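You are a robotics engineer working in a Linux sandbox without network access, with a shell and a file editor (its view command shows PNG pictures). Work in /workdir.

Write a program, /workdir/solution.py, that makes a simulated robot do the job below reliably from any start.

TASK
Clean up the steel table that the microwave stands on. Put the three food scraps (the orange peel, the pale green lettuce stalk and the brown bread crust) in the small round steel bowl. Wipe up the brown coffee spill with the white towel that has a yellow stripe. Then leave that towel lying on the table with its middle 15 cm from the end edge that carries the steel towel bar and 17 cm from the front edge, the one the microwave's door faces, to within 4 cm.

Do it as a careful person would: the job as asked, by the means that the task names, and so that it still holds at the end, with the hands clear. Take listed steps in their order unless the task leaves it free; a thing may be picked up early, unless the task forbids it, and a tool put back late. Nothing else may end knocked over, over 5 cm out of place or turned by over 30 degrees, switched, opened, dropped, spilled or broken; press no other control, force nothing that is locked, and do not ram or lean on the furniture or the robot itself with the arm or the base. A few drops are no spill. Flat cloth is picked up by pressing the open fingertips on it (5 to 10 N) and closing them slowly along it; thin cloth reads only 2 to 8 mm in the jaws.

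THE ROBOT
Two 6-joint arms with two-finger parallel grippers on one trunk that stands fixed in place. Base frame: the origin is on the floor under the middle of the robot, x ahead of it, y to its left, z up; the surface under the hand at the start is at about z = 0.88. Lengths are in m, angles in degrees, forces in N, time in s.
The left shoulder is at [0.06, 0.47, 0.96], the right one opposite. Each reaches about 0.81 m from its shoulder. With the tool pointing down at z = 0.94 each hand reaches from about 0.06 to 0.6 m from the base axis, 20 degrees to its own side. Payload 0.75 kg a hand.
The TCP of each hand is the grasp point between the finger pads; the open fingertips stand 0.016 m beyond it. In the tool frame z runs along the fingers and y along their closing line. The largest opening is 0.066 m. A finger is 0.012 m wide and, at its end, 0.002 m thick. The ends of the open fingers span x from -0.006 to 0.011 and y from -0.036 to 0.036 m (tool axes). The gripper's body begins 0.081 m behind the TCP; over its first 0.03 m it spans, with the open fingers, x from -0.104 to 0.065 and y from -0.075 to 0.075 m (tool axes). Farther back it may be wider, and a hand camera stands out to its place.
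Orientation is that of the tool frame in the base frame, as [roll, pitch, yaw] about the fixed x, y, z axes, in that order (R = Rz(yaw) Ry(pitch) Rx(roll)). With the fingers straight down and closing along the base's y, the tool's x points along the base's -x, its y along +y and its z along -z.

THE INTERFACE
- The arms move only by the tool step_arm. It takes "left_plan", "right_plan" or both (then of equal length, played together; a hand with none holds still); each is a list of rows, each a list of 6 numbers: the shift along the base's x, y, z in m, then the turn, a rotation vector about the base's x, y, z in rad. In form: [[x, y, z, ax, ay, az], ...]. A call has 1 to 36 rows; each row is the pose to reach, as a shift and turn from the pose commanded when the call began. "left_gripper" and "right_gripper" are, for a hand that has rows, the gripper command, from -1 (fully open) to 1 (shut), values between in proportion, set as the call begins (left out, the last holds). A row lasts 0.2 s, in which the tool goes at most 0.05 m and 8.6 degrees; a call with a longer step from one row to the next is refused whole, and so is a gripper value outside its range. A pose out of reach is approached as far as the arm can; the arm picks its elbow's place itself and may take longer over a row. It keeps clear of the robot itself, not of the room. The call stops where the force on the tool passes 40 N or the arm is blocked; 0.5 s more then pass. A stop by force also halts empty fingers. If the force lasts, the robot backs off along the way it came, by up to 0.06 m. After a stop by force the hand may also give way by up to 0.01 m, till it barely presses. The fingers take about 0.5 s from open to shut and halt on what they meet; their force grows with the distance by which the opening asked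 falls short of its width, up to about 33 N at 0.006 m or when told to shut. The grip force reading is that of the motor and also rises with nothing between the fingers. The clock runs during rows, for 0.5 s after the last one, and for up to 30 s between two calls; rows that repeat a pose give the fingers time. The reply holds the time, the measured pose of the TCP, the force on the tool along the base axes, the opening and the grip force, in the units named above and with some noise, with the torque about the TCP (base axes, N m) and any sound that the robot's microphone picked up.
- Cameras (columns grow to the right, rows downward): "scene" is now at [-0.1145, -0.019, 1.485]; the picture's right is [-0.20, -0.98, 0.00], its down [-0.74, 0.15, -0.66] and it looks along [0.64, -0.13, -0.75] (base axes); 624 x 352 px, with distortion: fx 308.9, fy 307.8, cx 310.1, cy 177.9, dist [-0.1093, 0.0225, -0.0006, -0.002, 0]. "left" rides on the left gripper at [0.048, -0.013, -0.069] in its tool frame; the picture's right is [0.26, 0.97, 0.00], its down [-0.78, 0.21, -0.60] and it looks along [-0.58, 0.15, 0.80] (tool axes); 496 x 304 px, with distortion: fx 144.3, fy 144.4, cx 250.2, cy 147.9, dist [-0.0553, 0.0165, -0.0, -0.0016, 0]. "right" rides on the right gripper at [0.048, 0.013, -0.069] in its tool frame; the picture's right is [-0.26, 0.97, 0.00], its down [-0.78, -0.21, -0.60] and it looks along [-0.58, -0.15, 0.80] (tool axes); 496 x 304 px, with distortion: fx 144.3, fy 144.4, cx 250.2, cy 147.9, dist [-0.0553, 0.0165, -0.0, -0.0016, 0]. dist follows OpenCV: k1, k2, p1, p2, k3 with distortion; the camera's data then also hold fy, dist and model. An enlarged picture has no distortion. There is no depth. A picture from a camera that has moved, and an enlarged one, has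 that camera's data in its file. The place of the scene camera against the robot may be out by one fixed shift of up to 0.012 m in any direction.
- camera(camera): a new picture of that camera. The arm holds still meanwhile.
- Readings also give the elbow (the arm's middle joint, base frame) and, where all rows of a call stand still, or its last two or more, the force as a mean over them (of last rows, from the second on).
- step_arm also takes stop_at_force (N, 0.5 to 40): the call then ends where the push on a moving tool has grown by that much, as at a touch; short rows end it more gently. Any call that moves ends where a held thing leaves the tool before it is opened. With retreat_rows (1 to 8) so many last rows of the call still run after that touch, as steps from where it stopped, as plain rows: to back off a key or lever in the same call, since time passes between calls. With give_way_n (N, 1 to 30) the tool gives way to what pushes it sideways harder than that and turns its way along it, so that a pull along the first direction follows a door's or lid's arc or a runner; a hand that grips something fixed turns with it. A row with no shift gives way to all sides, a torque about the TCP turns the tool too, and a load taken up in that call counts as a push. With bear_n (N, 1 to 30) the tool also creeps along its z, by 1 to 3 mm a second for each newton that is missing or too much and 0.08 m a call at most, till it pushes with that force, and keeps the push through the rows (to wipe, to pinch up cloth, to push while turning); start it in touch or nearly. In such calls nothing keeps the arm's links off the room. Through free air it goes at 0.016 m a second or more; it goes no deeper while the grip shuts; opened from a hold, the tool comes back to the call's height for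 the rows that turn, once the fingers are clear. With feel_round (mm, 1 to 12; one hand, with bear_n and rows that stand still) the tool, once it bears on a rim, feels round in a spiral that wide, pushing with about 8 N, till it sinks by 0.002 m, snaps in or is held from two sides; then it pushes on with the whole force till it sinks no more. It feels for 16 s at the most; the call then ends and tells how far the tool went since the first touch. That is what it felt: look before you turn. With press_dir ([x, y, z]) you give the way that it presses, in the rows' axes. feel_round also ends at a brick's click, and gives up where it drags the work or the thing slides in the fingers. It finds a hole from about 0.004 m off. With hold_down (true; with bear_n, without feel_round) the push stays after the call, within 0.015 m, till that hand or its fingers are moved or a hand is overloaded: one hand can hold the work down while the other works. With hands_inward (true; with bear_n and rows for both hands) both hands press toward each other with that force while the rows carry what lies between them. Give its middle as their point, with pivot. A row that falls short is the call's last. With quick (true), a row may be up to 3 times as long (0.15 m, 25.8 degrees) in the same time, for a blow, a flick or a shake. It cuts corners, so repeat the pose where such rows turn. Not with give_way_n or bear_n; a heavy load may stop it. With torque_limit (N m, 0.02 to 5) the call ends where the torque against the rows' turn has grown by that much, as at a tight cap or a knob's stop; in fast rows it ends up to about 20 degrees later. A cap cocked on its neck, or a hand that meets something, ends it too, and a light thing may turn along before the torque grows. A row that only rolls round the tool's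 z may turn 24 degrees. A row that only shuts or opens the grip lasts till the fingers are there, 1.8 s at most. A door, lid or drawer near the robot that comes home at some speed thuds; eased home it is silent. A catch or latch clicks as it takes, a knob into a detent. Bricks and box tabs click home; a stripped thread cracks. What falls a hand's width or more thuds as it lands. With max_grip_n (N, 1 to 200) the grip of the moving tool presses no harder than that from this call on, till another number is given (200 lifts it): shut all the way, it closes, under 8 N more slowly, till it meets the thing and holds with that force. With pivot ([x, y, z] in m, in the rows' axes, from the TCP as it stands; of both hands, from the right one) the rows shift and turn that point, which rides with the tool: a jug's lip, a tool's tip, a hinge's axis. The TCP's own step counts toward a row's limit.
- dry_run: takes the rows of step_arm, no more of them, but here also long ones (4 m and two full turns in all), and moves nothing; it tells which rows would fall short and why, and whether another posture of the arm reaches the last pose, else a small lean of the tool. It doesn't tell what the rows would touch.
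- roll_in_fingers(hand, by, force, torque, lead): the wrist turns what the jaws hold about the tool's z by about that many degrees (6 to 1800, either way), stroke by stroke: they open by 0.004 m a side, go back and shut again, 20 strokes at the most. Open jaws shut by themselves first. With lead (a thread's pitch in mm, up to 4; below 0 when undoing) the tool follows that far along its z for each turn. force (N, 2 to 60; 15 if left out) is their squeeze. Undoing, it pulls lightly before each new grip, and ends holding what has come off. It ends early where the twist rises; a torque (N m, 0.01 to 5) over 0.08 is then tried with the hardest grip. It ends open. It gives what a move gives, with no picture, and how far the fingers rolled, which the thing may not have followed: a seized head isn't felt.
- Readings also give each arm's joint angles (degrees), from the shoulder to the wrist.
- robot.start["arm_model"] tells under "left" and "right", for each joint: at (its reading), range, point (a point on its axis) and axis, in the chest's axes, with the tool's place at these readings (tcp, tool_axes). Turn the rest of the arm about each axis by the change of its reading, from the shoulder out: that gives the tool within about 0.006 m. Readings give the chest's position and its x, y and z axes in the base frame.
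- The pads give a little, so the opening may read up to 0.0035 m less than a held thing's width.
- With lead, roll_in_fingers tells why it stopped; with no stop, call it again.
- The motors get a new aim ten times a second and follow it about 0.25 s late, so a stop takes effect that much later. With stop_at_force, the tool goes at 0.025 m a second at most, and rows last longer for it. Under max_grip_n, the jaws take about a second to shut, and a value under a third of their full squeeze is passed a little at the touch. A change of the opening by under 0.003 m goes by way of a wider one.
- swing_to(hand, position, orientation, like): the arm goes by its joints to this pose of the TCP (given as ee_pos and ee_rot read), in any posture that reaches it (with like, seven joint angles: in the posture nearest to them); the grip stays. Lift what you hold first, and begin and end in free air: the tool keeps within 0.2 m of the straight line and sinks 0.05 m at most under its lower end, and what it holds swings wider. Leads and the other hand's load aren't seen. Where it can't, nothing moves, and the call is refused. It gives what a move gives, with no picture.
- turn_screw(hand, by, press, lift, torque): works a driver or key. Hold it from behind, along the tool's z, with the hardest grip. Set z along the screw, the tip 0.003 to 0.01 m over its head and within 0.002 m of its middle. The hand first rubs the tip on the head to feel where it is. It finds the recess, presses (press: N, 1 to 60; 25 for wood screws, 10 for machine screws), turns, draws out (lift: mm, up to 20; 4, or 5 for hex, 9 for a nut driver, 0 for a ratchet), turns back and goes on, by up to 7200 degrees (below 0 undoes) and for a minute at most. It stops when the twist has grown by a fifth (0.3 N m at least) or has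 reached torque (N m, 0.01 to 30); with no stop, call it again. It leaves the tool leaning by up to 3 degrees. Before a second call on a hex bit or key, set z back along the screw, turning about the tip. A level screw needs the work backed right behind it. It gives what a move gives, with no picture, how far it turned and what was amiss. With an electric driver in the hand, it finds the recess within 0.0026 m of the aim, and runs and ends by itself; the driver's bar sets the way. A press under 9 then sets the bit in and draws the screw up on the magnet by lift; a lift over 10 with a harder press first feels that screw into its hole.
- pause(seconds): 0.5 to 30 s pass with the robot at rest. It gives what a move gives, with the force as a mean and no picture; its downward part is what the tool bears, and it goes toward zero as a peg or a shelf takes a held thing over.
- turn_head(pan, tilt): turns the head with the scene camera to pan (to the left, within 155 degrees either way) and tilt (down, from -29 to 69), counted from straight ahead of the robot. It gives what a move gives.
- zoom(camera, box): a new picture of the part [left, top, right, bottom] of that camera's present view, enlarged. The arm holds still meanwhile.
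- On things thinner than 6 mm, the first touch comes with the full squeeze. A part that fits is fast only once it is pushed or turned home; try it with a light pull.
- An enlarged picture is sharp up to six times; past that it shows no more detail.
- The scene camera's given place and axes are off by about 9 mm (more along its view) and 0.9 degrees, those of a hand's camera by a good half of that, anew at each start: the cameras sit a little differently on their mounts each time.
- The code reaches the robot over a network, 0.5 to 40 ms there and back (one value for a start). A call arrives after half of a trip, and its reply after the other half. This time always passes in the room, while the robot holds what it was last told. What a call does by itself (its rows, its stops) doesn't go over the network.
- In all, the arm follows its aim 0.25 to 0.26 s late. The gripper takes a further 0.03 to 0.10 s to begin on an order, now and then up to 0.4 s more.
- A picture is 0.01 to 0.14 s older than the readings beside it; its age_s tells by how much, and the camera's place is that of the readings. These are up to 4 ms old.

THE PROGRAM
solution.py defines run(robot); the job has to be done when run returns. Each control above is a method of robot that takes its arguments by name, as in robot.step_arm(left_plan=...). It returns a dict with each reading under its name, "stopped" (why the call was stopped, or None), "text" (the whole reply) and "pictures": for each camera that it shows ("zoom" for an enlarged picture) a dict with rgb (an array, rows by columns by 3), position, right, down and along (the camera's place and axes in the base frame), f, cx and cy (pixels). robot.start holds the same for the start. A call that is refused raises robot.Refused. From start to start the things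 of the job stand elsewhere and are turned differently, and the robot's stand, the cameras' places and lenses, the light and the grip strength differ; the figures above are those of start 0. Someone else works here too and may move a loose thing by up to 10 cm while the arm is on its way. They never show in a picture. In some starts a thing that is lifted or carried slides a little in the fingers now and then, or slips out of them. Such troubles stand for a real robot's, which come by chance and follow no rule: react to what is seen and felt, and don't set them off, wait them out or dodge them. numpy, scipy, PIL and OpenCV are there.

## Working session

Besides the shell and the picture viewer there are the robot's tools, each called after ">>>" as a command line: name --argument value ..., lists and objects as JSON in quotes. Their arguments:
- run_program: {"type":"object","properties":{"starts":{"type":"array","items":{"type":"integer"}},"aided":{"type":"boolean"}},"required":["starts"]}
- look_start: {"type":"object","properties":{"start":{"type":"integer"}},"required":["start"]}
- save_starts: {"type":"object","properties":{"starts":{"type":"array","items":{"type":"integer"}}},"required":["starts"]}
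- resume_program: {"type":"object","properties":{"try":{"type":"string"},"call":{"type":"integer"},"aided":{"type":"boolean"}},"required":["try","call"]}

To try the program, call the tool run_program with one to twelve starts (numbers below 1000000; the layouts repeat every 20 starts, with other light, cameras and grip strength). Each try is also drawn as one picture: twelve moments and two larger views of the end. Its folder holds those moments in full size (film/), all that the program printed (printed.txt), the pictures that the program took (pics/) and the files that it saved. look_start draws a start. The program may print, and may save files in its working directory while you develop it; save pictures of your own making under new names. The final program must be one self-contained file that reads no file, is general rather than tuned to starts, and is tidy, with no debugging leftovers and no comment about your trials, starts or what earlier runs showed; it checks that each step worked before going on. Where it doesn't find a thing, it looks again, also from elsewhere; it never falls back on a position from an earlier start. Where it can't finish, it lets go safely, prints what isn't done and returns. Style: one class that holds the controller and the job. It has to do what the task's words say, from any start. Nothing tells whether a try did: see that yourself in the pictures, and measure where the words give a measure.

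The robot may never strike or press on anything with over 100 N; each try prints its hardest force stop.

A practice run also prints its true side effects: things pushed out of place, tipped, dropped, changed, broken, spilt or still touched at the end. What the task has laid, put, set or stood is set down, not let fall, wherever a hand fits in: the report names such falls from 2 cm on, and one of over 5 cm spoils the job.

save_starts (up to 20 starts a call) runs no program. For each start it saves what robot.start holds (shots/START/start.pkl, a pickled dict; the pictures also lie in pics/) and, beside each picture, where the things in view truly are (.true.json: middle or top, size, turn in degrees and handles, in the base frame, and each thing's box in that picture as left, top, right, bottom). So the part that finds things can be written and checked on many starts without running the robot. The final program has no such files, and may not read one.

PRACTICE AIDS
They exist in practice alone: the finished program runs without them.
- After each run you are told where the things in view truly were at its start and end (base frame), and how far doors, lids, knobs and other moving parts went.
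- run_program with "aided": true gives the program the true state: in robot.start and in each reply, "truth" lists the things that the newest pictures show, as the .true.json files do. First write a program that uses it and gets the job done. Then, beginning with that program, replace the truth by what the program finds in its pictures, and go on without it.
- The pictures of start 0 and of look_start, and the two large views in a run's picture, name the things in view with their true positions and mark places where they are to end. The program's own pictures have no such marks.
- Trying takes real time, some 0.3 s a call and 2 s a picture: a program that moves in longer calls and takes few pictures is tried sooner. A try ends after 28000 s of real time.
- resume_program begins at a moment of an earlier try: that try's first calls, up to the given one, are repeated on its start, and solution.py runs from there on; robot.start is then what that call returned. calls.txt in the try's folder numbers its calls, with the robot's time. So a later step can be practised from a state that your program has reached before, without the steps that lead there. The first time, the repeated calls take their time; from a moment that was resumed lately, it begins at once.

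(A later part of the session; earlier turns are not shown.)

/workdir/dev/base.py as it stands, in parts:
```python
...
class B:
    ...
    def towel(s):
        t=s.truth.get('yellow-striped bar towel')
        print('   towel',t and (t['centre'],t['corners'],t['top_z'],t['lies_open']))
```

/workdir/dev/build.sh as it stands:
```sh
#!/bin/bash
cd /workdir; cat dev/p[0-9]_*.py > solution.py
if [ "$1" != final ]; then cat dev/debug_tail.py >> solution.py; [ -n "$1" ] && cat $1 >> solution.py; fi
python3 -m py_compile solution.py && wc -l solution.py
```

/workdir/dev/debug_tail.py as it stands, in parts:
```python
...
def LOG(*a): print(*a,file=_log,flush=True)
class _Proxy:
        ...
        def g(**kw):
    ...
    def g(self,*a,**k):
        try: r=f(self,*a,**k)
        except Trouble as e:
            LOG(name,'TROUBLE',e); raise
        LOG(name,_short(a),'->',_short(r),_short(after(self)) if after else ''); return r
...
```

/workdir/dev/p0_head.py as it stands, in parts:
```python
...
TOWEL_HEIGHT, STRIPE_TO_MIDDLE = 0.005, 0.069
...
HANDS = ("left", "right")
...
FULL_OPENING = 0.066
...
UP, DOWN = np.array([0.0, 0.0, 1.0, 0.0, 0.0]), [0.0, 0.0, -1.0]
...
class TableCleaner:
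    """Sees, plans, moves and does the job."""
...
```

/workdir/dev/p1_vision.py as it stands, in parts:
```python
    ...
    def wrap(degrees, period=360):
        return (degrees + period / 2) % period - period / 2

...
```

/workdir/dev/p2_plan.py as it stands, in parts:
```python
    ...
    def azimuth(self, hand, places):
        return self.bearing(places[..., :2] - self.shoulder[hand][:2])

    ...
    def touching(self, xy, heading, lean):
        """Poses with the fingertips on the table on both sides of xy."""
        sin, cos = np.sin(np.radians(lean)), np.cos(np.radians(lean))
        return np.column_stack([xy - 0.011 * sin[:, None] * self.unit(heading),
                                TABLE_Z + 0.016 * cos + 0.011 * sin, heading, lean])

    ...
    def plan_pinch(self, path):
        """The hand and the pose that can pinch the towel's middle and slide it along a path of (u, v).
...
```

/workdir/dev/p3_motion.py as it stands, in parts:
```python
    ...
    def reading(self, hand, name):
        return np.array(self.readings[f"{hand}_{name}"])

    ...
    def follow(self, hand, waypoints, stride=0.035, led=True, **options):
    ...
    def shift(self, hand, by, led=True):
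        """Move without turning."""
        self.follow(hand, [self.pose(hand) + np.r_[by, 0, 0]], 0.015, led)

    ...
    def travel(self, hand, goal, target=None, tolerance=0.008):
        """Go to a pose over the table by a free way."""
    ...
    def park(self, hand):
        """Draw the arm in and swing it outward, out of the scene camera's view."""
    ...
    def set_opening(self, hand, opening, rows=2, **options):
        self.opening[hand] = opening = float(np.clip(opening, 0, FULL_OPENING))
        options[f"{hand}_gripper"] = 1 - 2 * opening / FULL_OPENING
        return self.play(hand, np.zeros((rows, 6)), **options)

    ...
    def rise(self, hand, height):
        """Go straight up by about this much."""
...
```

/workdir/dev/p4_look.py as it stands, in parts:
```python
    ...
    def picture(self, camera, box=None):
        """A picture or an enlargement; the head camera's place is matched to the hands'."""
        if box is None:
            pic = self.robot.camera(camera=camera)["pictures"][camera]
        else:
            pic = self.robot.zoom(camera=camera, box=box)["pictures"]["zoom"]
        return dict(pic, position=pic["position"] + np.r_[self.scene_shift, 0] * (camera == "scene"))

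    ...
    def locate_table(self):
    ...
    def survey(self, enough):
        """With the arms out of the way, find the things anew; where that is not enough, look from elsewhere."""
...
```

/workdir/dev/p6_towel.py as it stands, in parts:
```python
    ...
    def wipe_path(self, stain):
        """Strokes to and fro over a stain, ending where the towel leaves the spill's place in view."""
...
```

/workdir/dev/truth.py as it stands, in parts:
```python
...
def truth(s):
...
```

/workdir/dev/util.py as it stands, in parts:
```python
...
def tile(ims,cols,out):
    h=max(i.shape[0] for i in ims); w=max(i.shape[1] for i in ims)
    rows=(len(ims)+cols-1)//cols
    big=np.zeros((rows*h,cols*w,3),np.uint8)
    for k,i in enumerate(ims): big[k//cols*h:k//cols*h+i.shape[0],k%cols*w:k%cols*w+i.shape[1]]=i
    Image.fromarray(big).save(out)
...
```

```bash
cd /workdir && n=$(grep -n "^plan_pinch" runs/017_start111/log.txt | head -1 | cut -d: -f1); sed -n "$n,+42p" runs/017_start111/log.txt | grep -v -E "truth|zoom|camera" | cut -c1-330
```

```text
plan_pinch ['arr(18, 2)'] -> ['left', [0.3549, 0.304, 0.901, -13.3751, 0.0]] 
  #280 t350.0 l n2 d[0. 0. 0.] {'max_grip_n': 200, 'left_gripper': -1.0} [0.1482, 0.7088, 1.1731] [179.5, 0.0, -109.7] F [-2.5, -3.0, -6.4] w 0.066 0.0  
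  #281 t356.3 l n29 d[ 165. -440. -185.]  [0.3135, 0.2684, 0.9922] [178.5, -0.7, 166.3] F [1.1, -0.5, 6.9] w 0.066 0.0  
travel ['left', [0.3164, 0.2683, 0.991, -13.3751, 0.0], {'xy': [0.3549, 0.304], 'turn': -179.3812, 'size': [0.18, 0.152], 'flat': True}, 0.012] -> None 
find_towel ['pic'] -> {'xy': [0.3633, 0.2884], 'turn': 178.6851, 'size': [0.18, 0.152], 'flat': True} 
check_towel ['left'] -> None 
  #283 t358.1 l n6 d[ 40.  36. -61.]  [0.3529, 0.3031, 0.9303] [-180.0, 0.1, 166.6] F [1.8, -1.2, 5.9] w 0.066 0.1  
  #284 t358.8 l n1 d[  2.   1. -11.]  [0.3548, 0.3035, 0.9194] [-179.9, 0.2, 166.8] F [1.1, -2.1, 7.1] w 0.066 0.0  
  #285 t359.5 l n1 d[ 0.  0. -7.]  [0.3555, 0.3037, 0.9121] [-179.9, 0.0, 166.8] F [2.1, -2.5, 7.4] w 0.066 0.0  
  #286 t360.2 l n1 d[ 0.  0. -4.]  [0.3548, 0.3044, 0.9072] [-180.0, 0.0, 166.8] F [1.3, -1.5, 7.7] w 0.066 0.0  
  #287 t360.9 l n1 d[ 0.  0. -4.]  [0.355, 0.3043, 0.9035] [-180.0, 0.0, 166.8] F [1.9, -2.1, 7.0] w 0.066 0.0  
  #288 t361.7 l n1 d[0. 0. 2.]  [0.3549, 0.3044, 0.9033] [-180.0, 0.0, 166.8] F [-1.1, -0.4, 1.9] w 0.066 0.1  
sink ['left', [0.3549, 0.304, 0.901, -13.3751, 0.0]] -> 0.0023 
  #289 t362.8 l n3 d[0. 0. 0.] {'bear_n': 5.5, 'left_gripper': -1.0} [0.3554, 0.3039, 0.9012] [-179.9, 0.2, 166.8] F [1.1, -2.0, 11.3] w 0.066 0.1  
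  #290 t364.1 l n3 d[0. 0. 0.] {'bear_n': 5.5, 'left_gripper': -0.52} [0.3559, 0.305, 0.9003] [180.0, 0.3, 166.8] F [3.2, -0.9, 11.9] w 0.0502 0.3  
  #291 t365.4 l n3 d[0. 0. 0.] {'bear_n': 5.5, 'left_gripper': 0.0} [0.3562, 0.3054, 0.9003] [179.8, 0.3, 166.7] F [0.9, 0.4, 11.6] w 0.0332 0.8  
  #292 t366.8 l n3 d[0. 0. 0.] {'bear_n': 5.5, 'left_gripper': 0.52} [0.3565, 0.3057, 0.9001] [179.7, 0.4, 166.7] F [2.4, -0.2, 12.0] w 0.0165 0.4  
  #293 t368.7 l n3 d[0. 0. 0.] {'bear_n': 5.5, 'left_gripper': 1.0} [0.3565, 0.3051, 0.8998] [-180.0, 0.4, 166.7] F [-1.3, 0.6, 12.2] w 0.0 19.4  
  #294 t369.8 l n3 d[0. 0. 0.] {'bear_n': 5.5, 'left_gripper': 1.0} [0.3565, 0.3052, 0.8998] [-180.0, 0.4, 166.7] F [-0.9, 1.2, 12.5] w 0.0 19.7  
pinch_towel TROUBLE the towel is not between the fingers
  #295 t371.7 l n5 d[0. 0. 0.] {'left_gripper': -1.0} [0.3556, 0.302, 0.9003] [-179.7, 0.7, 166.5] F [-2.9, -0.5, 12.0] w 0.0649 0.1  
  #296 t372.8 l n3 d[ 1. -0. 32.]  [0.3516, 0.3061, 0.9133] [179.2, -1.3, 166.8] F [0.1, -1.5, -10.4] w 0.0655 0.1  
  #297 t373.8 l n2 d[-0.  0. 14.]  [0.3522, 0.3058, 0.9278] [-180.0, -1.6, 166.7] F [-0.5, -0.1, -9.8] w 0.0655 0.0  
free_hand ['left'] -> None 
  #298 t379.7 l n27 d[-208.  399.  236.]  [0.1506, 0.705, 1.174] [179.9, 0.5, -110.3] F [2.9, 4.9, 5.0] w 0.0655 0.0  
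find_towel ['pic'] -> {'xy': [0.3528, 0.3059], 'turn': -178.663, 'size': [0.18, 0.152], 'flat': True} 
   find_bowl [0.4845, 0.6213] 0.48 -> [[0.3425, 0.5993], 0.6751]
survey ['fn'] -> True [{'xy': [0.3425, 0.5993]}, {'xy': [0.3528, 0.3059], 'turn': -178.663, 'size': [0.18, 0.152], 'flat': True}, []]
plan_pinch ['arr(18, 2)'] -> ['left', [0.3528, 0.3059, 0.901, -13.2771, 0.0]] 
  #302 t381.4 l n2 d[0. 0. 0.] {'max_grip_n': 200, 'left_gripper': -1.0} [0.1498, 0.7052, 1.1739] [179.9, 0.6, -110.1] F [3.5, 5.1, 5.1] w 0.0655 0.0  
  #303 t387.7 l n29 d[ 162. -432. -189.]  [0.3109, 0.2714, 0.9928] [178.9, 0.0, 166.6] F [1.3, 0.2, 6.7] w 0.0655 0.1  
travel ['left', [0.3149, 0.2701, 0.991, -13.2771, 0.0], {'xy': [0.3528, 0.3059], 'turn': -178.663, 'size': [0.18, 0.152], 'flat': True}, 0.012] -> None 
find_towel ['pic'] -> {'xy': [0.3619, 0.2901], 'turn': 179.2162, 'size': [0.18, 0.152], 'flat': True} 
```

```bash
cd /workdir && cat > dev/pinches.sh <<'E'
#!/bin/bash
for r in "$@"; do echo == $r
awk '/^plan_pinch/{print substr($0,index($0,"->"),80)} /^check_towel T/{print "   ",$0} /bear_n.: 5.5/{k++; if(k%6==1||k%6==0){s=$0; sub(/.*\} /,"",s); print "   ",$1,s}} /truth.*yellow/{match($0,/yellow., \[[^]]*\]/); t=substr($0,RSTART+9,RLENGTH-9)} /^survey/{if(p)print "    towel truth",t} /^plan_pinch/{p=1}' /workdir/runs/$r/log.txt; done
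E
chmod +x dev/pinches.sh; dev/pinches.sh 017_start111 017_start118 017_start100 017_start104
```

```text
== 017_start111
-> ['left', [0.3549, 0.304, 0.901, -13.3751, 0.0]] 
    #289 [0.3554, 0.3039, 0.9012] [-179.9, 0.2, 166.8] F [1.1, -2.0, 11.3] w 0.066 0.1  
    #294 [0.3565, 0.3052, 0.8998] [-180.0, 0.4, 166.7] F [-0.9, 1.2, 12.5] w 0.0 19.7  
    towel truth [0.346, 0.305, 0.884]
-> ['left', [0.3528, 0.3059, 0.901, -13.2771, 0.0]] 
    #312 [0.3537, 0.3062, 0.9011] [-178.4, 0.1, 167.1] F [5.6, -3.7, 15.4] w 0.0655 0.1  
    #317 [0.3547, 0.3065, 0.8994] [-178.1, 0.4, 167.2] F [3.1, -1.1, 11.4] w 0.0 21.4  
    towel truth [0.344, 0.308, 0.884]
-> ['left', [0.3513, 0.3083, 0.901, -13.0438, 0.0]] 
    #335 [0.3521, 0.3099, 0.8998] [178.2, 0.0, 167.6] F [0.7, 1.9, 10.8] w 0.066 0.1  
    #340 [0.3535, 0.3105, 0.8997] [178.0, 0.5, 167.3] F [3.7, -0.2, 12.4] w 0.0 8.4  
    towel truth [0.343, 0.31, 0.884]
-> ['left', [0.3509, 0.3106, 0.901, -12.717, 0.0]] 
    #357 [0.3503, 0.3108, 0.9008] [-179.8, 0.2, 167.5] F [1.3, -2.1, 13.2] w 0.066 0.0  
    #362 [0.3515, 0.3113, 0.8998] [-179.7, 0.7, 167.6] F [3.8, -0.6, 10.6] w 0.0 19.3  
    towel truth [0.341, 0.312, 0.884]
-> ['left', [0.3484, 0.3121, 0.901, -12.7003, 0.0]] 
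    #380 [0.3489, 0.3118, 0.9024] [-176.2, -0.1, 167.9] F [8.6, -3.5, 12.8] w 0.066 0.0  
    #385 [0.3496, 0.3116, 0.8992] [-175.7, 0.4, 167.6] F [3.9, -1.1, 12.3] w 0.0 21.2  
    towel truth [0.34, 0.312, 0.884]
    towel truth [0.34, 0.312, 0.884]
-> ['left', [0.3473, 0.3125, 0.901, -12.7382, 0.0]] 
    #406 [0.3476, 0.314, 0.9004] [176.1, 0.2, 167.4] F [-0.9, 1.3, 10.5] w 0.0658 0.2  
    #411 [0.349, 0.3126, 0.8987] [176.2, 0.6, 167.7] F [-2.1, 0.8, 11.3] w 0.0 11.4  
    towel truth [0.339, 0.313, 0.884]
-> ['left', [0.3456, 0.314, 0.901, -8.639, 0.0]] 
    #428 [0.346, 0.3143, 0.9008] [-179.9, 0.3, 171.5] F [1.4, -0.6, 12.1] w 0.066 0.1  
    #433 [0.3477, 0.3148, 0.8995] [180.0, 0.7, 171.7] F [4.2, -1.5, 14.3] w 0.0 21.7  
    towel truth [0.336, 0.315, 0.884]
-> ['left', [0.3431, 0.3156, 0.901, -8.6037, 0.0]] 
    #451 [0.3445, 0.3162, 0.901] [-178.4, 0.0, 171.7] F [6.0, -4.5, 16.0] w 0.066 0.1  
    #456 [0.3452, 0.3162, 0.8996] [-178.4, 0.3, 171.7] F [4.5, -1.9, 11.3] w 0.0 21.6  
    towel truth [0.334, 0.317, 0.884]
-> ['left', [0.3411, 0.3175, 0.901, -8.4737, 0.0]] 
    #474 [0.3408, 0.3195, 0.8997] [178.2, 0.1, 171.8] F [-1.3, 1.0, 9.7] w 0.066 0.1  
    #479 [0.3427, 0.32, 0.8995] [178.4, 0.4, 171.9] F [0.6, 2.0, 11.6] w 0.0 12.3  
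    towel truth [0.333, 0.32, 0.884]
-> ['left', [0.3396, 0.32, 0.901, -8.2174, 0.0]] 
    #496 [0.3408, 0.3205, 0.9008] [-179.9, 0.2, 172.0] F [1.7, -1.6, 12.0] w 0.066 0.0  
    #501 [0.3414, 0.3207, 0.8997] [-179.9, 0.5, 172.0] F [2.7, -0.2, 12.6] w 0.0 21.8  
    towel truth [0.331, 0.322, 0.884]
-> ['left', [0.3378, 0.3227, 0.901, -7.9251, 0.0]] 
    #519 [0.3388, 0.3237, 0.9023] [-176.2, -0.1, 172.4] F [9.4, -5.2, 12.8] w 0.066 0.1  
    #524 [0.3398, 0.3226, 0.8992] [-175.7, 0.7, 172.2] F [2.3, -0.2, 11.2] w 0.0 20.5  
== 017_start118
-> ['right', [0.3661, -0.3301, 0.9017, 12.5345, 4.0]] 
    #268 [0.3685, -0.3284, 0.9012] [179.9, 5.5, -167.4] F [2.4, 1.8, 10.4] w 0.066 0.0  
    #273 [0.3699, -0.3282, 0.899] [180.0, 6.0, -167.5] F [1.6, 1.3, 9.3] w 0.0 2.7  
    towel truth [0.348, -0.298, 0.884]
-> ['right', [0.3653, -0.3308, 0.9017, 12.4783, 4.0]] 
    #291 [0.3685, -0.3301, 0.9016] [-177.7, 4.9, -167.5] F [1.5, -0.3, 5.8] w 0.0657 0.0  
    #296 [0.3737, -0.3284, 0.8995] [-178.2, 6.5, -167.3] F [0.4, 1.1, 10.2] w 0.0027 6.6  
    towel truth [0.351, -0.301, 0.884]
    towel truth [0.351, -0.301, 0.884]
-> ['right', [0.3616, -0.3335, 0.901, 16.3418, 0.0]] 
    #327 [0.3676, -0.3298, 0.9002] [-177.9, 0.9, -164.1] F [4.0, 0.6, 7.6] w 0.066 0.1  
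    #332 [0.3738, -0.3293, 0.8991] [-178.1, 2.9, -164.3] F [3.6, 0.9, 14.2] w 0.0023 13.8  
    towel truth [0.407, -0.261, 0.884]
== 017_start100
-> ['right', [0.426, -0.2269, 0.9017, 37.5694, 4.0]] 
    check_towel TROUBLE the towel is no longer where it was
    towel truth [0.425, -0.208, 0.884]
-> ['right', [0.426, -0.2269, 0.9017, 37.5761, 4.0]] 
    check_towel TROUBLE the towel is no longer where it was
    towel truth [0.425, -0.208, 0.884]
-> ['right', [0.4259, -0.227, 0.9017, 37.5763, 4.0]] 
    #252 [0.4606, -0.248, 0.9014] [179.9, 5.7, -142.4] F [3.5, 1.9, 9.6] w 0.0659 0.1  
    #257 [0.4645, -0.2467, 0.9011] [-179.9, 7.2, -142.6] F [6.2, 4.6, 10.9] w 0.0044 29.1  
    towel truth [0.44, -0.197, 0.887]
    towel truth [0.44, -0.197, 0.887]
-> ['right', [0.4741, -0.2273, 0.901, 34.357, 0.0]] 
    #289 [0.4748, -0.2253, 0.8993] [-180.0, 2.0, -145.3] F [9.3, 3.8, 15.6] w 0.0657 0.1  
    #294 [0.4757, -0.2198, 0.8998] [179.4, 3.5, -145.4] F [7.8, 3.7, 11.9] w 0.0032 28.6  
    towel truth [0.474, -0.217, 0.886]
-> ['right', [0.5028, -0.2484, 0.901, 42.5648, 0.0]] 
    #313 [0.5045, -0.2486, 0.8993] [179.9, 1.3, -137.2] F [9.5, 4.4, 14.2] w 0.0659 0.0  
    #318 [0.506, -0.2464, 0.8996] [-179.9, 2.6, -137.0] F [-1.9, -1.0, 8.2] w 0.004 28.8  
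    towel truth [0.498, -0.199, 0.887]
-> ['right', [0.5272, -0.2274, 0.901, 39.4207, 0.0]] 
    check_towel TROUBLE the towel is no longer where it was
    towel truth [0.498, -0.199, 0.887]
== 017_start104
-> ['right', [0.3944, -0.3383, 0.9029, 9.4267, 12.0]] 
    #137 [0.3978, -0.3359, 0.9021] [179.9, 13.5, -170.5] F [0.2, 1.4, 9.7] w 0.066 0.0  
    #142 [0.3993, -0.3367, 0.9008] [179.8, 14.0, -170.4] F [0.2, -1.0, 11.2] w 0.0025 6.6  
    towel truth [0.402, -0.324, 0.884]
    towel truth [0.402, -0.324, 0.884]
-> ['right', [0.3988, -0.3139, 0.901, 4.7397, 0.0]] 
    #172 [0.3992, -0.312, 0.9008] [179.9, 1.2, -175.6] F [1.5, 0.4, 7.8] w 0.066 0.0  
    #177 [0.4028, -0.3078, 0.8994] [178.9, 2.7, -176.0] F [4.2, 2.1, 9.5] w 0.0027 8.9  
    towel truth [0.441, -0.297, 0.884]
```

```bash
cd /workdir && ls runs/016_start1/*right.png | head -20; grep -E "bear_n.: (7|5)," runs/014_start4/log.txt | head -7 | cut -c1-200;  grep -E "bear_n.: (7|5)," runs/014_start2/log.txt | head -7 | cut -c1-200; python3 - <<'E'
import sys; sys.path.insert(0,'dev')
from util import *
fs=sorted(glob.glob('runs/016_start1/c*right.png'))[1:9]
tile([np.array(Image.open(f).convert('RGB'))[60:260,100:400].repeat(2,0).repeat(2,1) for f in fs[:4]],2,'view/p1.png')
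E
```

```text
runs/016_start1/c013_right.png
runs/016_start1/c025_right.png
runs/016_start1/c046_right.png
runs/016_start1/c062_right.png
runs/016_start1/c078_right.png
runs/016_start1/c093_right.png
runs/016_start1/c107_right.png
runs/016_start1/c123_right.png
runs/016_start1/c138_right.png
  #165 t459.4 r n3 d[0. 0. 0.] {'bear_n': 7, 'press_dir': [0.0, 0.0, -1.0], 'right_gripper': -1.0} [0.3745, -0.355, 0.9015] [179.8, 16.8, 177.7] F [0.1, 0.3, 15.0] w 0.066 0.2  
  #166 t460.7 r n3 d[0. 0. 0.] {'bear_n': 7, 'press_dir': [0.0, 0.0, -1.0], 'right_gripper': -0.52} [0.375, -0.3548, 0.9014] [179.8, 17.0, 177.9] F [-1.0, 1.1, 9.7] w 0.0507 2.6  
  #167 t462.6 r n3 d[0. 0. 0.] {'bear_n': 7, 'press_dir': [0.0, 0.0, -1.0], 'right_gripper': 0.0} [0.375, -0.3553, 0.9013] [179.8, 16.9, 177.9] F [-2.6, -2.6, 8.2] w 0.0347 1.6  
  #168 t464.9 r n3 d[0. 0. 0.] {'bear_n': 7, 'press_dir': [0.0, 0.0, -1.0], 'right_gripper': 0.52} [0.3753, -0.3539, 0.901] [179.5, 17.1, 177.7] F [-3.2, 0.0, 8.3] w 0.0184 1.6  
  #169 t466.4 r n3 d[0. 0. 0.] {'bear_n': 7, 'press_dir': [0.0, 0.0, -1.0], 'right_gripper': 1.0} [0.3755, -0.354, 0.9011] [179.5, 17.1, 177.7] F [0.8, 0.0, 13.5] w 0.0082 30.2  
  #170 t467.3 r n2 d[0. 0. 0.] {'bear_n': 5, 'press_dir': [0.0, 0.0, -1.0], 'right_gripper': 1.0} [0.3754, -0.354, 0.9011] [179.5, 17.1, 177.8] F [-1.4, -1.2, 9.3] w 0.0082 29.4  
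  #171 t471.0 r n16 d[215.   7.   0.] {'bear_n': 5, 'press_dir': [0.0, 0.0, -1.0]} [0.5866, -0.3456, 0.9009] [-179.6, 15.8, 177.5] F [-15.9, -2.4, 8.6] w 0.0082 29.3  
  #133 t225.7 r n3 d[0. 0. 0.] {'bear_n': 7, 'press_dir': [0.0, 0.0, -1.0], 'right_gripper': -1.0} [0.3511, -0.3921, 0.9007] [180.0, -0.2, 178.6] F [-0.1, 1.2, 12.4] w 0.066 0.0  
  #134 t227.2 r n3 d[0. 0. 0.] {'bear_n': 7, 'press_dir': [0.0, 0.0, -1.0], 'right_gripper': -0.52} [0.3517, -0.3927, 0.9006] [179.9, -0.1, 178.6] F [-0.5, -0.1, 13.6] w 0.05 0.1  
  #135 t228.7 r n3 d[0. 0. 0.] {'bear_n': 7, 'press_dir': [0.0, 0.0, -1.0], 'right_gripper': 0.0} [0.3522, -0.3924, 0.9006] [179.8, 0.1, 178.4] F [1.4, -0.2, 12.7] w 0.033 0.0  
  #136 t230.8 r n3 d[0. 0. 0.] {'bear_n': 7, 'press_dir': [0.0, 0.0, -1.0], 'right_gripper': 0.52} [0.3526, -0.3916, 0.9004] [179.7, 0.2, 178.3] F [5.8, 2.4, 13.2] w 0.0162 1.5  
  #137 t236.7 r n3 d[0. 0. 0.] {'bear_n': 7, 'press_dir': [0.0, 0.0, -1.0], 'right_gripper': 1.0} [0.3529, -0.3926, 0.9002] [179.7, 0.3, 178.5] F [0.8, 0.7, 12.6] w 0.0026 8.5  
  #138 t237.6 r n2 d[0. 0. 0.] {'bear_n': 5, 'press_dir': [0.0, 0.0, -1.0], 'right_gripper': 1.0} [0.353, -0.3926, 0.9002] [179.7, 0.3, 178.5] F [-0.9, -0.3, 7.8] w 0.0026 8.8  
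  #139 t241.3 r n16 d[213.  10.   0.] {'bear_n': 5, 'press_dir': [0.0, 0.0, -1.0]} [0.5622, -0.381, 0.9001] [-179.8, 0.1, 178.7] F [-18.3, -0.6, 8.1] w 0.0026 8.6  
```

View /workdir/view/p1.png

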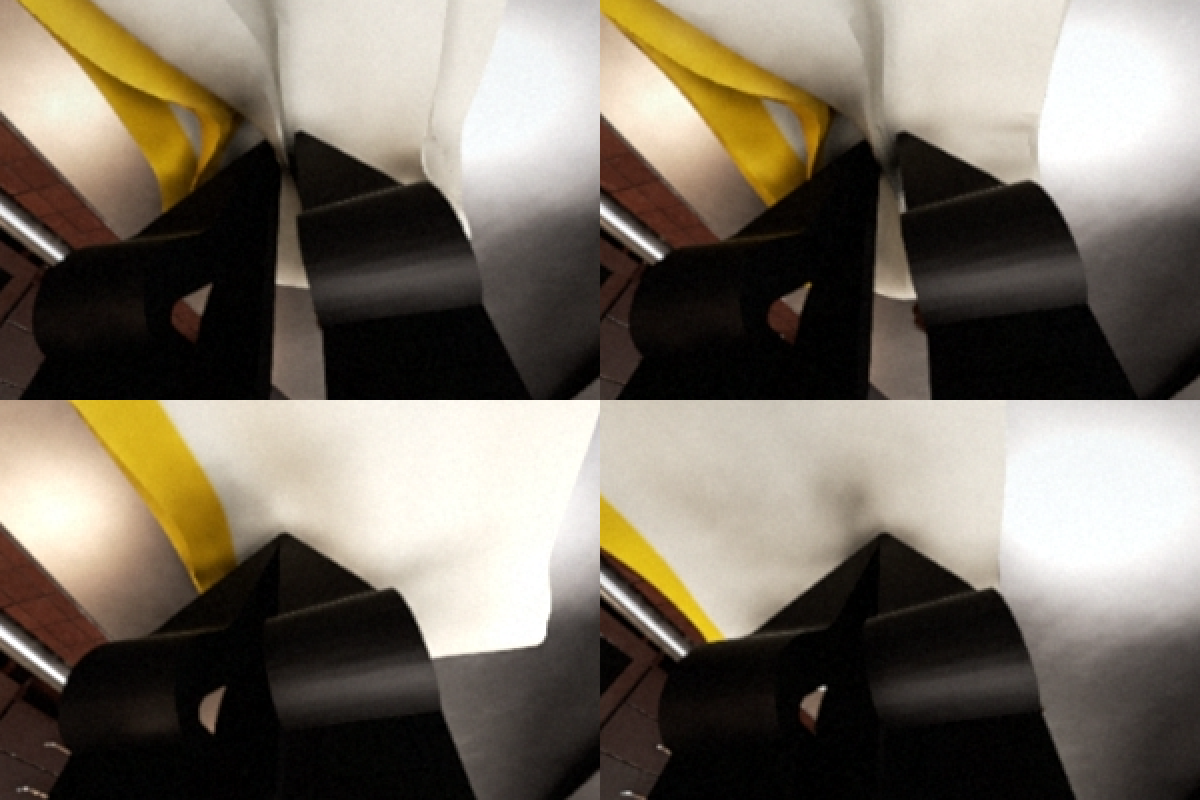

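```bash
cd /workdir && awk '/VARIANT fine/{p=1} /VARIANT roll\+3/{p=0} p' runs/016_start17/log.txt | grep -v truth | cut -c1-260; grep -h -o -E "(pressed|bore|bear)[^;]{0,120}" runs/017_start111/calls.txt | sort | uniq -c | head -5
```

```text
VARIANT fine
  #30 t47.4 r n2 d[-12.  -8.  -5.]  [0.4088, -0.2157, 0.9224] [-179.1, -0.2, 135.4] F [14.0, 9.5, -0.6] w 0.0659 0.0  
  #31 t48.3 r n1 d[ 0.  0. -7.]  [0.407, -0.2162, 0.9155] [-180.0, -0.3, 135.4] F [14.8, 10.1, 0.1] w 0.0659 0.1  
  #32 t49.0 r n1 d[ 0.  0. -4.]  [0.4073, -0.2158, 0.9146] [179.5, -0.2, 135.5] F [12.0, 7.4, 1.1] w 0.0659 0.1  
  #33 t49.7 r n1 d[ 0.  0. -4.]  [0.4072, -0.2161, 0.9137] [179.4, -0.2, 135.5] F [6.5, 4.9, 0.0] w 0.0659 0.1  
  #34 t50.4 r n1 d[0. 0. 8.]  [0.4058, -0.2178, 0.917] [-179.6, -0.1, 135.5] F [-5.3, -4.4, -6.0] w 0.0659 0.0  
sink ['right', [0.4112, -0.2142, 0.905, -44.483, 0.0]] -> 0.012 
  #35 t52.1 r n6 d[0. 0. 0.] {'bear_n': 7, 'right_gripper': -1.0} [0.4085, -0.2156, 0.9111] [179.1, 0.1, 135.5] F [1.6, 2.0, 5.7] w 0.0659 0.1  
  #36 t52.9 r n1 d[0. 0. 0.] {'bear_n': 7, 'right_gripper': -0.8} [0.4082, -0.2158, 0.9091] [179.3, 0.0, 135.5] F [4.2, 1.6, 4.9] w 0.0589 0.0  
  #37 t53.8 r n1 d[0. 0. 0.] {'bear_n': 7, 'right_gripper': -0.6} [0.4087, -0.2154, 0.908] [179.1, 0.1, 135.5] F [2.0, 1.9, 5.5] w 0.0531 0.0  
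  #38 t54.7 r n1 d[0. 0. 0.] {'bear_n': 7, 'right_gripper': -0.4} [0.4082, -0.2158, 0.9053] [179.4, 0.0, 135.5] F [2.4, 0.9, 4.6] w 0.0461 0.1  
  #39 t55.6 r n1 d[0. 0. 0.] {'bear_n': 7, 'right_gripper': -0.2} [0.4084, -0.2155, 0.9033] [179.1, 0.1, 135.5] F [2.0, 1.2, 6.1] w 0.04 0.1  
  #40 t56.8 r n1 d[0. 0. 0.] {'bear_n': 7, 'right_gripper': 0.0} [0.4085, -0.2157, 0.9013] [178.9, 0.1, 135.5] F [-1.9, -2.0, 4.6] w 0.033 0.8  
  #41 t57.7 r n1 d[0. 0. 0.] {'bear_n': 7, 'right_gripper': 0.2} [0.4084, -0.2156, 0.9009] [179.0, 0.1, 135.5] F [-1.7, -1.8, 12.0] w 0.0262 0.9  
  #42 t58.6 r n1 d[0. 0. 0.] {'bear_n': 7, 'right_gripper': 0.4} [0.4096, -0.2148, 0.9006] [178.6, 0.2, 135.5] F [2.6, 2.3, 14.1] w 0.0198 0.0  
  #43 t60.0 r n1 d[0. 0. 0.] {'bear_n': 7, 'right_gripper': 0.6} [0.4102, -0.2141, 0.9003] [178.3, 0.2, 135.5] F [5.5, 4.4, 13.5] w 0.0131 0.1  
  #44 t61.4 r n1 d[0. 0. 0.] {'bear_n': 7, 'right_gripper': 0.8} [0.4104, -0.2139, 0.9001] [178.2, 0.2, 135.5] F [2.3, 0.9, 12.6] w 0.0064 0.1  
  #45 t66.9 r n1 d[0. 0. 0.] {'bear_n': 7, 'right_gripper': 1.0} [0.4104, -0.2138, 0.8999] [178.2, 0.2, 135.5] F [1.8, 0.8, 13.1] w 0.0 12.0  
  #46 camera {'camera': 'right'}
  #47 t68.6 r n4 d[0. 0. 0.] {'right_gripper': -1.0} [0.4112, -0.2132, 0.9021] [177.7, 0.3, 135.4] F [6.0, 3.9, 16.2] w 0.0653 0.0  
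  #48 t69.8 r n3 d[ 3.  2. 35.]  [0.4092, -0.2158, 0.9148] [-178.6, 0.0, 135.4] F [-5.4, -4.5, -5.9] w 0.0659 0.0  
  #49 t70.7 r n2 d[-0. -0. 12.]  [0.4088, -0.216, 0.922] [-179.2, 0.0, 135.4] F [-0.2, -0.2, -9.0] w 0.0659 0.1  
```

```bash
cd /workdir && cat > dev/x_pinch.py <<'E'

def run(robot):
    t=_time.time(); p=_Proxy(robot); c=TableCleaner(p)
    for h in HANDS: c.park(h)
    c.locate_table(); c.survey(lambda: c.towel)
    hand,pose0=c.plan_pinch(c.wipe_path(c.spill)); out=[]
    c.set_opening(hand,FULL_OPENING,max_grip_n=200)
    xy=np.array([t['centre'][:2] for t in robot.camera(camera='scene')['truth'] if 'towel' in t['name']][0])
    sq=pose0[3]-c.wrap(pose0[3]-c.towel['turn'],90); az=c.azimuth(hand,xy)
    c.travel(hand,np.r_[xy,0.96,sq,0],c.towel,0.012)
    V=[(0,0,8,4),(0,0,8,0),(16,0,5.5,4),(16,15,8,4),(16,0,8,4),(16,0,8,0),(0,0,12,4),(28,0,8,4),(0,15,8,4)]
    for lean,off,force,steps in V:
        name=f'L{lean} off{off} {force}N st{steps}'; LOG('VARIANT',name)
        pose=c.touching(xy[None],np.array([sq+off*np.sign(az-sq)]),np.array([float(lean)]))[0]+TOWEL_HEIGHT*UP
        try:
            c.follow(hand,[pose+0.025*UP],0.02); c.shift(hand,[0,0,-0.02],led=False)
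        except Trouble as e: print(name,e); continue
        f0=c.reading(hand,'contact_force')[2]; g=[]
        c.set_opening(hand,FULL_OPENING,rows=12,bear_n=force,press_dir=DOWN)
        z1=c.pose(hand)[2]-pose[2]; f1=c.reading(hand,'contact_force')[2]
        if steps:
            for o in np.linspace(FULL_OPENING,0,steps+1)[1:]:
                c.set_opening(hand,o,rows=3,bear_n=force,press_dir=DOWN); g.append(float(c.reading(hand,'grip_force')))
        else:
            c.set_opening(hand,0,rows=8,bear_n=force,press_dir=DOWN,max_grip_n=7); c.set_opening(hand,0,rows=2,bear_n=force,press_dir=DOWN,max_grip_n=200)
        c.picture(hand)
        print(f"{name}: F {f0}>{f1} z {z1*1e3:.1f}>{(c.pose(hand)[2]-pose[2])*1e3:.1f} w {c.reading(hand,'grip_width')*1e3:.1f} g {g}")
        c.set_opening(hand,FULL_OPENING,rows=4); c.rise(hand,0.025)
    print('real',round(_time.time()-t),'sim',c.readings['t'])
E
dev/build.sh dev/x_pinch.py
```

```text
1260 solution.py
```

>>> run_program --starts '[111,118,100,104]' --aided true

```text
start 111: the program ran to its end; ended at 172 s after 108 calls; force stops 0; side effects: none; picture: runs/018_start111/film.png
truly, at the start (base frame, m): orange peel middle [0.265, 0.458, 0.887], turned 117.0 degrees; soup bowl middle [0.345, 0.6, 0.906], turned -55.0 degrees; lettuce stalk middle [0.48, 0.421, 0.888], turned -69.0 degrees; bread crust middle [0.526, 0.568, 0.889], turned -102.0 degrees; yellow-striped bar towel middle [0.348, 0.303, 0.884], its own corners [[0.26, 0.377, 0.881], [0.259, 0.37, 0.883], [0.265, 0.37, 0.884], [0.271, 0.374, 0.885]], 26% lying open; microwave time dial middle [0.563, 0.561, 1.037], turned to 0.0 degrees (shut 0.0, open 330.0)
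truly, at the end (base frame, m): orange peel middle [0.264, 0.462, 0.887], turned 124.0 degrees; soup bowl middle [0.345, 0.6, 0.906], turned -55.0 degrees; lettuce stalk middle [0.48, 0.421, 0.888], turned -69.0 degrees; bread crust middle [0.526, 0.568, 0.889], turned -102.0 degrees; yellow-striped bar towel middle [0.363, 0.363, 0.885], its own corners [[0.294, 0.456, 0.881], [0.283, 0.432, 0.882], [0.287, 0.435, 0.884], [0.292, 0.437, 0.885]], 28% lying open; microwave table top [0.618, 0.61, 0.88], turned -90.0 degrees; microwave start button middle [0.572, 0.54, 0.929], slid to -0.0 (shut 0.0, open 0.002); microwave time dial middle [0.563, 0.561, 1.037], turned to 0.0 degrees (shut 0.0, open 330.0); microwave stop button middle [0.572, 0.584, 0.929], slid to -0.0 (shut 0.0, open 0.002)
truly, parts that move: microwave time dial turns from 0 (shut) to 330 (open) degrees: 0 at the start, 0 to 0 on the way, 0 at the end; microwave start button slides from 0 (shut) to 2 (open) mm: -0 at the start, -0 to -0 on the way, -0 at the end; microwave stop button slides from 0 (shut) to 2 (open) mm: -0 at the start, -0 to -0 on the way, -0 at the end
L0 off0 8N st4: F 6.6>16.4 z -1.1>-1.5 w 0.0 g [0.5, 0.0, 0.4, 22.4]
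L0 off0 8N st0: F 6.8>12.0 z -0.2>-1.3 w 0.0 g []
L16 off0 5.5N st4: F 7.0>12.0 z 1.8>1.3 w 0.0 g [1.1, 1.5, 0.1, 4.5]
L16 off15 8N st4: F 7.3>12.5 z 1.8>1.3 w 0.0 g [0.6, 0.0, 1.2, 21.9]
L16 off0 8N st4: F 7.1>14.4 z 0.9>0.9 w 7.8 g [1.7, 4.0, 5.7, 26.2]
L16 off0 8N st0: F 7.3>10.9 z 0.7>0.9 w 9.4 g []
L0 off0 12N st4: F 7.2>20.7 z -2.2>-1.7 w 9.5 g [0.6, 0.0, 2.1, 28.1]
L28 off0 8N st4: F 7.4>11.1 z 0.7>1.7 w 8.5 g [0.1, 2.9, 0.1, 27.6]
L0 off15 8N st4: F 7.0>15.4 z -1.2>-2.4 w 0.0 g [0.0, 1.3, 0.1, 11.4]
real 660 sim 171.9

start 118: the program ran to its end; ended at 185 s after 108 calls; force stops 0; side effects: none; picture: runs/018_start118/film.png
truly, at the start (base frame, m): orange peel middle [0.322, -0.192, 0.887], turned 24.0 degrees; soup bowl middle [0.4, 0.09, 0.906], turned 85.0 degrees; lettuce stalk middle [0.406, -0.179, 0.888], turned -43.0 degrees; bread crust middle [0.539, 0.063, 0.889], turned 55.0 degrees; yellow-striped bar towel middle [0.348, -0.297, 0.884], its own corners [[0.26, -0.223, 0.881], [0.259, -0.23, 0.883], [0.265, -0.23, 0.884], [0.27, -0.226, 0.885]], 26% lying open; hot sauce bottle lid middle [0.5, 0.53, 1.083], turned -90.0 degrees; oil bottle lid middle [0.43, 0.63, 1.083], turned -90.0 degrees; hot sauce bottle middle [0.5, 0.53, 0.984], turned -90.0 degrees; oil bottle middle [0.43, 0.63, 0.984], turned -90.0 degrees; microwave door middle [0.588, 0.206, 1.031], turned to 0.0 degrees (shut 0.0, open 100.0); microwave time dial middle [0.563, -0.039, 1.037], turned to 0.0 degrees (shut 0.0, open 330.0); dip cup middle [0.37, 0.8, 0.898], turned -90.0 degrees; microwave start button middle [0.572, -0.061, 0.929], slid to -0.0 (shut 0.0, open 0.002); microwave stop button middle [0.572, -0.017, 0.929], slid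 to -0.0 (shut 0.0, open 0.002)
truly, at the end (base frame, m): orange peel middle [0.329, -0.174, 0.887], turned 6.0 degrees; soup bowl middle [0.4, 0.09, 0.906], turned 85.0 degrees; lettuce stalk middle [0.405, -0.169, 0.888], turned -34.0 degrees; bread crust middle [0.539, 0.063, 0.889], turned 55.0 degrees; yellow-striped bar towel middle [0.33, -0.319, 0.884], its own corners [[0.241, -0.247, 0.881], [0.24, -0.253, 0.882], [0.246, -0.252, 0.885], [0.252, -0.251, 0.886]], 27% lying open; oil bottle lid middle [0.43, 0.63, 1.083], turned -90.0 degrees; microwave start button middle [0.572, -0.061, 0.929], slid to -0.0 (shut 0.0, open 0.002); oil bottle middle [0.43, 0.63, 0.984], turned -90.0 degrees; microwave time dial middle [0.563, -0.039, 1.037], turned to 0.0 degrees (shut 0.0, open 330.0); microwave stop button middle [0.572, -0.017, 0.929], slid to -0.0 (shut 0.0, open 0.002); dip cup middle [0.37, 0.8, 0.898], turned -90.0 degrees; hot sauce bottle lid middle [0.5, 0.53, 1.083], turned -90.0 degrees; dip cup middle [0.37, 0.9, 0.898], turned -90.0 degrees; hot sauce bottle middle [0.5, 0.53, 0.984], turned -90.0 degrees
truly, parts that move: microwave door turns from 0 (shut) to 100 (open) degrees: 0 at the start, 0 to 0 on the way, 0 at the end; microwave time dial turns from 0 (shut) to 330 (open) degrees: 0 at the start, 0 to 0 on the way, 0 at the end; microwave start button slides from 0 (shut) to 2 (open) mm: -0 at the start, -0 to -0 on the way, -0 at the end; microwave stop button slides from 0 (shut) to 2 (open) mm: -0 at the start, -0 to -0 on the way, -0 at the end
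L0 off0 8N st4: F 5.9>16.8 z -1.1>-2.8 w 0.0 g [0.1, 0.0, 0.0, 14.2]
L0 off0 8N st0: F 5.9>12.1 z -0.4>-3.0 w 0.0 g []
L16 off0 5.5N st4: F 6.5>11.2 z 0.1>-2.8 w 0.0 g [0.6, 0.0, 0.5, 12.9]
L16 off15 8N st4: F 7.5>12.4 z -0.7>-3.6 w 0.0 g [0.8, 0.5, 0.4, 18.5]
L16 off0 8N st4: F 6.7>13.8 z -0.1>-2.3 w 0.0 g [0.3, 0.0, 0.1, 9.2]
L16 off0 8N st0: F 7.4>13.4 z 0.2>-2.6 w 0.0 g []
L0 off0 12N st4: F 6.7>19.5 z -0.5>-3.2 w 0.0 g [0.1, 0.0, 0.1, 10.8]
L28 off0 8N st4: F 7.1>11.2 z 1.7>-1.3 w 0.0 g [0.4, 0.0, 0.7, 19.2]
L0 off15 8N st4: F 6.3>13.1 z -0.9>-2.6 w 2.3 g [0.0, 0.0, 0.1, 24.9]
real 640 sim 185.3

start 100: the program ran to its end; ended at 181 s after 108 calls; force stops 0; side effects: none; picture: runs/018_start100/film.png
truly, at the start (base frame, m): orange peel middle [0.47, -0.028, 0.887], turned 31.0 degrees; soup bowl middle [0.718, 0.151, 0.906], turned 8.0 degrees; lettuce stalk middle [0.639, -0.181, 0.888], turned -2.0 degrees; bread crust middle [0.602, -0.088, 0.889], turned -134.0 degrees; yellow-striped bar towel middle [0.425, -0.208, 0.884], its own corners [[0.415, -0.094, 0.881], [0.409, -0.098, 0.883], [0.414, -0.102, 0.884], [0.42, -0.104, 0.885]], 26% lying open
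truly, at the end (base frame, m): orange peel middle [0.47, -0.028, 0.887], turned 31.0 degrees; soup bowl middle [0.718, 0.151, 0.906], turned 8.0 degrees; lettuce stalk middle [0.639, -0.181, 0.888], turned -2.0 degrees; bread crust middle [0.602, -0.088, 0.889], turned -134.0 degrees; yellow-striped bar towel middle [0.433, -0.174, 0.886], its own corners [[0.442, -0.062, 0.881], [0.435, -0.061, 0.882], [0.45, -0.082, 0.884], [0.441, -0.08, 0.885]], 26% lying open; microwave start button middle [0.75, -0.2, 0.929], slid to -0.0 (shut 0.0, open 0.002); microwave time dial middle [0.76, -0.178, 1.037], turned to 0.0 degrees (shut 0.0, open 330.0); microwave stop button middle [0.781, -0.168, 0.929], slid to -0.0 (shut 0.0, open 0.002)
truly, parts that move: microwave start button slides from 0 (shut) to 2 (open) mm: -0 at the start, -0 to -0 on the way, -0 at the end; microwave time dial turns from 0 (shut) to 330 (open) degrees: 0 at the start, 0 to 0 on the way, 0 at the end; microwave stop button slides from 0 (shut) to 2 (open) mm: -0 at the start, -0 to -0 on the way, -0 at the end
L0 off0 8N st4: F 5.9>14.5 z -1.5>-1.7 w 6.8 g [0.0, 1.9, 0.1, 6.5]
L0 off0 8N st0: F 3.1>17.5 z -1.4>-1.3 w 6.8 g []
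L16 off0 5.5N st4: F 4.4>12.4 z -0.3>-0.1 w 3.0 g [0.8, 0.0, 4.7, 7.6]
L16 off15 8N st4: F 5.6>15.4 z -0.1>-0.6 w 7.4 g [1.0, 2.5, 4.8, 26.3]
L16 off0 8N st4: F 4.7>14.5 z 0.8>-0.7 w 12.5 g [0.0, 0.0, 6.9, 27.3]
L16 off0 8N st0: F 7.7>12.3 z -0.6>-0.8 w 12.7 g []
L0 off0 12N st4: F 5.3>17.6 z -1.3>-1.0 w 12.0 g [2.4, 0.1, 0.0, 28.7]
L28 off0 8N st4: F 6.6>13.8 z 0.3>-0.4 w 12.9 g [0.2, 0.2, 3.8, 26.4]
L0 off15 8N st4: F 6.3>12.5 z -1.2>-1.2 w 11.6 g [0.0, 3.3, 0.1, 28.7]
real 664 sim 181.4

start 104: the program ran to its end; ended at 186 s after 107 calls; force stops 1, the hardest at 40 N; side effects: none; picture: runs/018_start104/film.png
truly, at the start (base frame, m): orange peel middle [0.347, -0.177, 0.887], turned 83.0 degrees; soup bowl middle [0.42, 0.23, 0.906], turned -176.0 degrees; lettuce stalk middle [0.414, 0.069, 0.888], turned -132.0 degrees; bread crust middle [0.502, -0.074, 0.889], turned -49.0 degrees; yellow-striped bar towel middle [0.398, -0.347, 0.884], its own corners [[0.31, -0.273, 0.881], [0.309, -0.28, 0.883], [0.315, -0.28, 0.884], [0.321, -0.276, 0.885]], 26% lying open; oil bottle lid middle [0.48, 0.58, 1.083], turned -90.0 degrees; hot sauce bottle lid middle [0.55, 0.48, 1.083], turned -90.0 degrees; oil bottle middle [0.48, 0.58, 0.984], turned -90.0 degrees; hot sauce bottle middle [0.55, 0.48, 0.984], turned -90.0 degrees; microwave time dial middle [0.613, -0.088, 1.037], turned to 0.0 degrees (shut 0.0, open 330.0); dip cup middle [0.42, 0.75, 0.898], turned -90.0 degrees; microwave start button middle [0.622, -0.11, 0.929], slid to -0.0 (shut 0.0, open 0.002); microwave door middle [0.638, 0.156, 1.031], turned to 0.0 degrees (shut 0.0, open 100.0); microwave stop button middle [0.622, -0.066, 0.929], slid to -0.0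 (shut 0.0, open 0.002); dip cup middle [0.42, 0.85, 0.898], turned -90.0 degrees
truly, at the end (base frame, m): orange peel middle [0.347, -0.177, 0.887], turned 83.0 degrees; soup bowl middle [0.42, 0.23, 0.906], turned -176.0 degrees; lettuce stalk middle [0.414, 0.069, 0.888], turned -132.0 degrees; bread crust middle [0.502, -0.074, 0.889], turned -49.0 degrees; yellow-striped bar towel middle [0.413, -0.356, 0.886], its own corners [[0.311, -0.322, 0.881], [0.312, -0.32, 0.882], [0.315, -0.304, 0.884], [0.338, -0.276, 0.881]], 30% lying open; microwave start button middle [0.622, -0.11, 0.929], slid to -0.0 (shut 0.0, open 0.002); microwave time dial middle [0.613, -0.088, 1.037], turned to 0.0 degrees (shut 0.0, open 330.0); microwave stop button middle [0.622, -0.066, 0.929], slid to -0.0 (shut 0.0, open 0.002); oil bottle lid middle [0.48, 0.58, 1.083], turned -90.0 degrees; dip cup middle [0.42, 0.75, 0.898], turned -90.0 degrees; oil bottle middle [0.48, 0.58, 0.984], turned -90.0 degrees; dip cup middle [0.42, 0.85, 0.898], turned -90.0 degrees
truly, parts that move: microwave time dial turns from 0 (shut) to 330 (open) degrees: 0 at the start, 0 to 0 on the way, 0 at the end; microwave start button slides from 0 (shut) to 2 (open) mm: -0 at the start, -0 to -0 on the way, -0 at the end; microwave door turns from 0 (shut) to 100 (open) degrees: 0 at the start, 0 to 0 on the way, 0 at the end; microwave stop button slides from 0 (shut) to 2 (open) mm: -0 at the start, -0 to -0 on the way, -0 at the end
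L0 off0 8N st4: F 6.1>13.8 z -1.4>-1.7 w 8.3 g [1.6, 0.1, 2.8, 23.8]
L0 off0 8N st0: F 5.2>9.5 z -1.0>-1.4 w 8.9 g []
L16 off0 5.5N st4: F 6.7>11.1 z -1.6>-2.0 w 7.9 g [1.1, 2.1, 0.0, 26.4]
L16 off15 8N st4: F 7.0>13.3 z -1.6>0.9 w 2.2 g [0.1, 1.8, 2.6, 14.5]
L16 off0 8N st4: F 6.0>11.8 z -1.6>-2.3 w 3.0 g [0.9, 2.2, 2.6, 5.0]
L16 off0 8N st0: F 7.9>11.8 z -1.7>-2.3 w 2.4 g []
L0 off0 12N st4: F 6.2>17.5 z -1.2>-0.7 w 2.4 g [2.2, 2.3, 2.8, 9.5]
L28 off0 8N st4: F 6.6>13.7 z -1.7>-2.3 w 2.9 g [1.3, 3.8, 0.0, 32.5]
L0 off15 8N st4: F 6.3>11.4 z -1.2>-1.1 w 3.4 g [0.3, 2.4, 0.2, 5.4]
real 724 sim 185.8
```

```bash
cd /workdir && ls shots/11/pics; cat shots/11/pics/000_left.true.json | head -c 2500; echo; cat shots/11/pics/000_left.json; cat dev/truth.py
```

```text
000_left.json
000_left.png
000_left.true.json
000_right.json
000_right.png
000_right.true.json
000_scene.json
000_scene.png
000_scene.true.json
{"time_s": 0.0, "things": [{"name": "orange peel", "centre": [0.265, 0.458, 0.887], "size": [0.05, 0.034, 0.014], "yaw": 117.0, "tilt": 0, "foot_top_z": [0.88, 0.894], "box": [277, 90, 297, 106]}, {"name": "soup bowl", "centre": [0.345, 0.6, 0.906], "size": [0.14, 0.136, 0.051], "yaw": -55.0, "tilt": 0, "foot_top_z": [0.88, 0.931], "box": [303, 118, 352, 157]}, {"name": "lettuce stalk", "centre": [0.48, 0.421, 0.888], "size": [0.06, 0.024, 0.016], "yaw": -69.0, "tilt": 0, "foot_top_z": [0.88, 0.896], "box": [245, 155, 263, 163]}, {"name": "bread crust", "centre": [0.526, 0.568, 0.889], "size": [0.04, 0.04, 0.018], "yaw": -102.0, "tilt": 0, "foot_top_z": [0.88, 0.898], "box": [283, 170, 296, 182]}, {"name": "yellow-striped bar towel", "centre": [0.348, 0.303, 0.884], "corners": [[0.44, 0.225, 0.881], [0.439, 0.372, 0.887], [0.26, 0.377, 0.881], [0.265, 0.223, 0.883]], "top_z":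 0.903, "own_corners": [[0.26, 0.377, 0.881], [0.259, 0.37, 0.883], [0.265, 0.37, 0.884], [0.271, 0.374, 0.885]], "lies_open": 0.26, "box": [195, 76, 258, 147]}, {"name": "microwave time dial", "centre": [0.563, 0.561, 1.037], "handles": [[0.56, 0.561, 1.037]], "moves": "turns", "axis": [1.0, 0.0, 0.0], "pivot": [0.574, 0.561, 1.037], "now": 0.0, "shut_open": [0.0, 330.0], "box": [286, 211, 303, 228]}]}
{"position": [0.193, 0.3286, 1.2688], "right": [-0.2568, 0.9665, 0.0018], "down": [0.7782, 0.2057, 0.5933], "along": [0.5731, 0.1537, -0.8049], "f": 144.3, "cx": 250.2, "cy": 147.9, "fy": 144.4, "dist": [-0.0553, 0.0165, -0.0, -0.0016, 0], "model": "radial", "age_s": 0.034}import json,numpy as np
def truth(s):
    T={}
    for c in ['scene','left','right']:
        for t in json.load(open(f'/workdir/shots/{s%20}/pics/000_{c}.true.json'))['things']:
            T[t['name']]=t
    tw=np.array(T['yellow-striped bar towel']['centre'][:2]); cs=np.array(T['yellow-striped bar towel']['corners'])[:,:2]
    d=cs[0]-cs[3]; a=np.radians(round(np.degrees(np.arctan2(d[1],d[0]))/45)*45)
    v=np.array([np.cos(a),np.sin(a)]); u=np.array([-v[1],v[0]])
    T['corner']=tw-0.113*u-0.12*v; T['u']=u; T['v']=v
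    return T
if __name__=='__main__':
    for s in range(20):
        T=truth(s); f=lambda n:((np.array(T[n]['centre'][:2])-T['corner'])@np.array([T['u'],T['v']]).T).round(3)
        print(s,T['corner'].round(3),T['v'].round(2),[ (n[:5],*f(n).tolist()) for n in ['orange peel','lettuce stalk','bread crust','soup bowl']])
```

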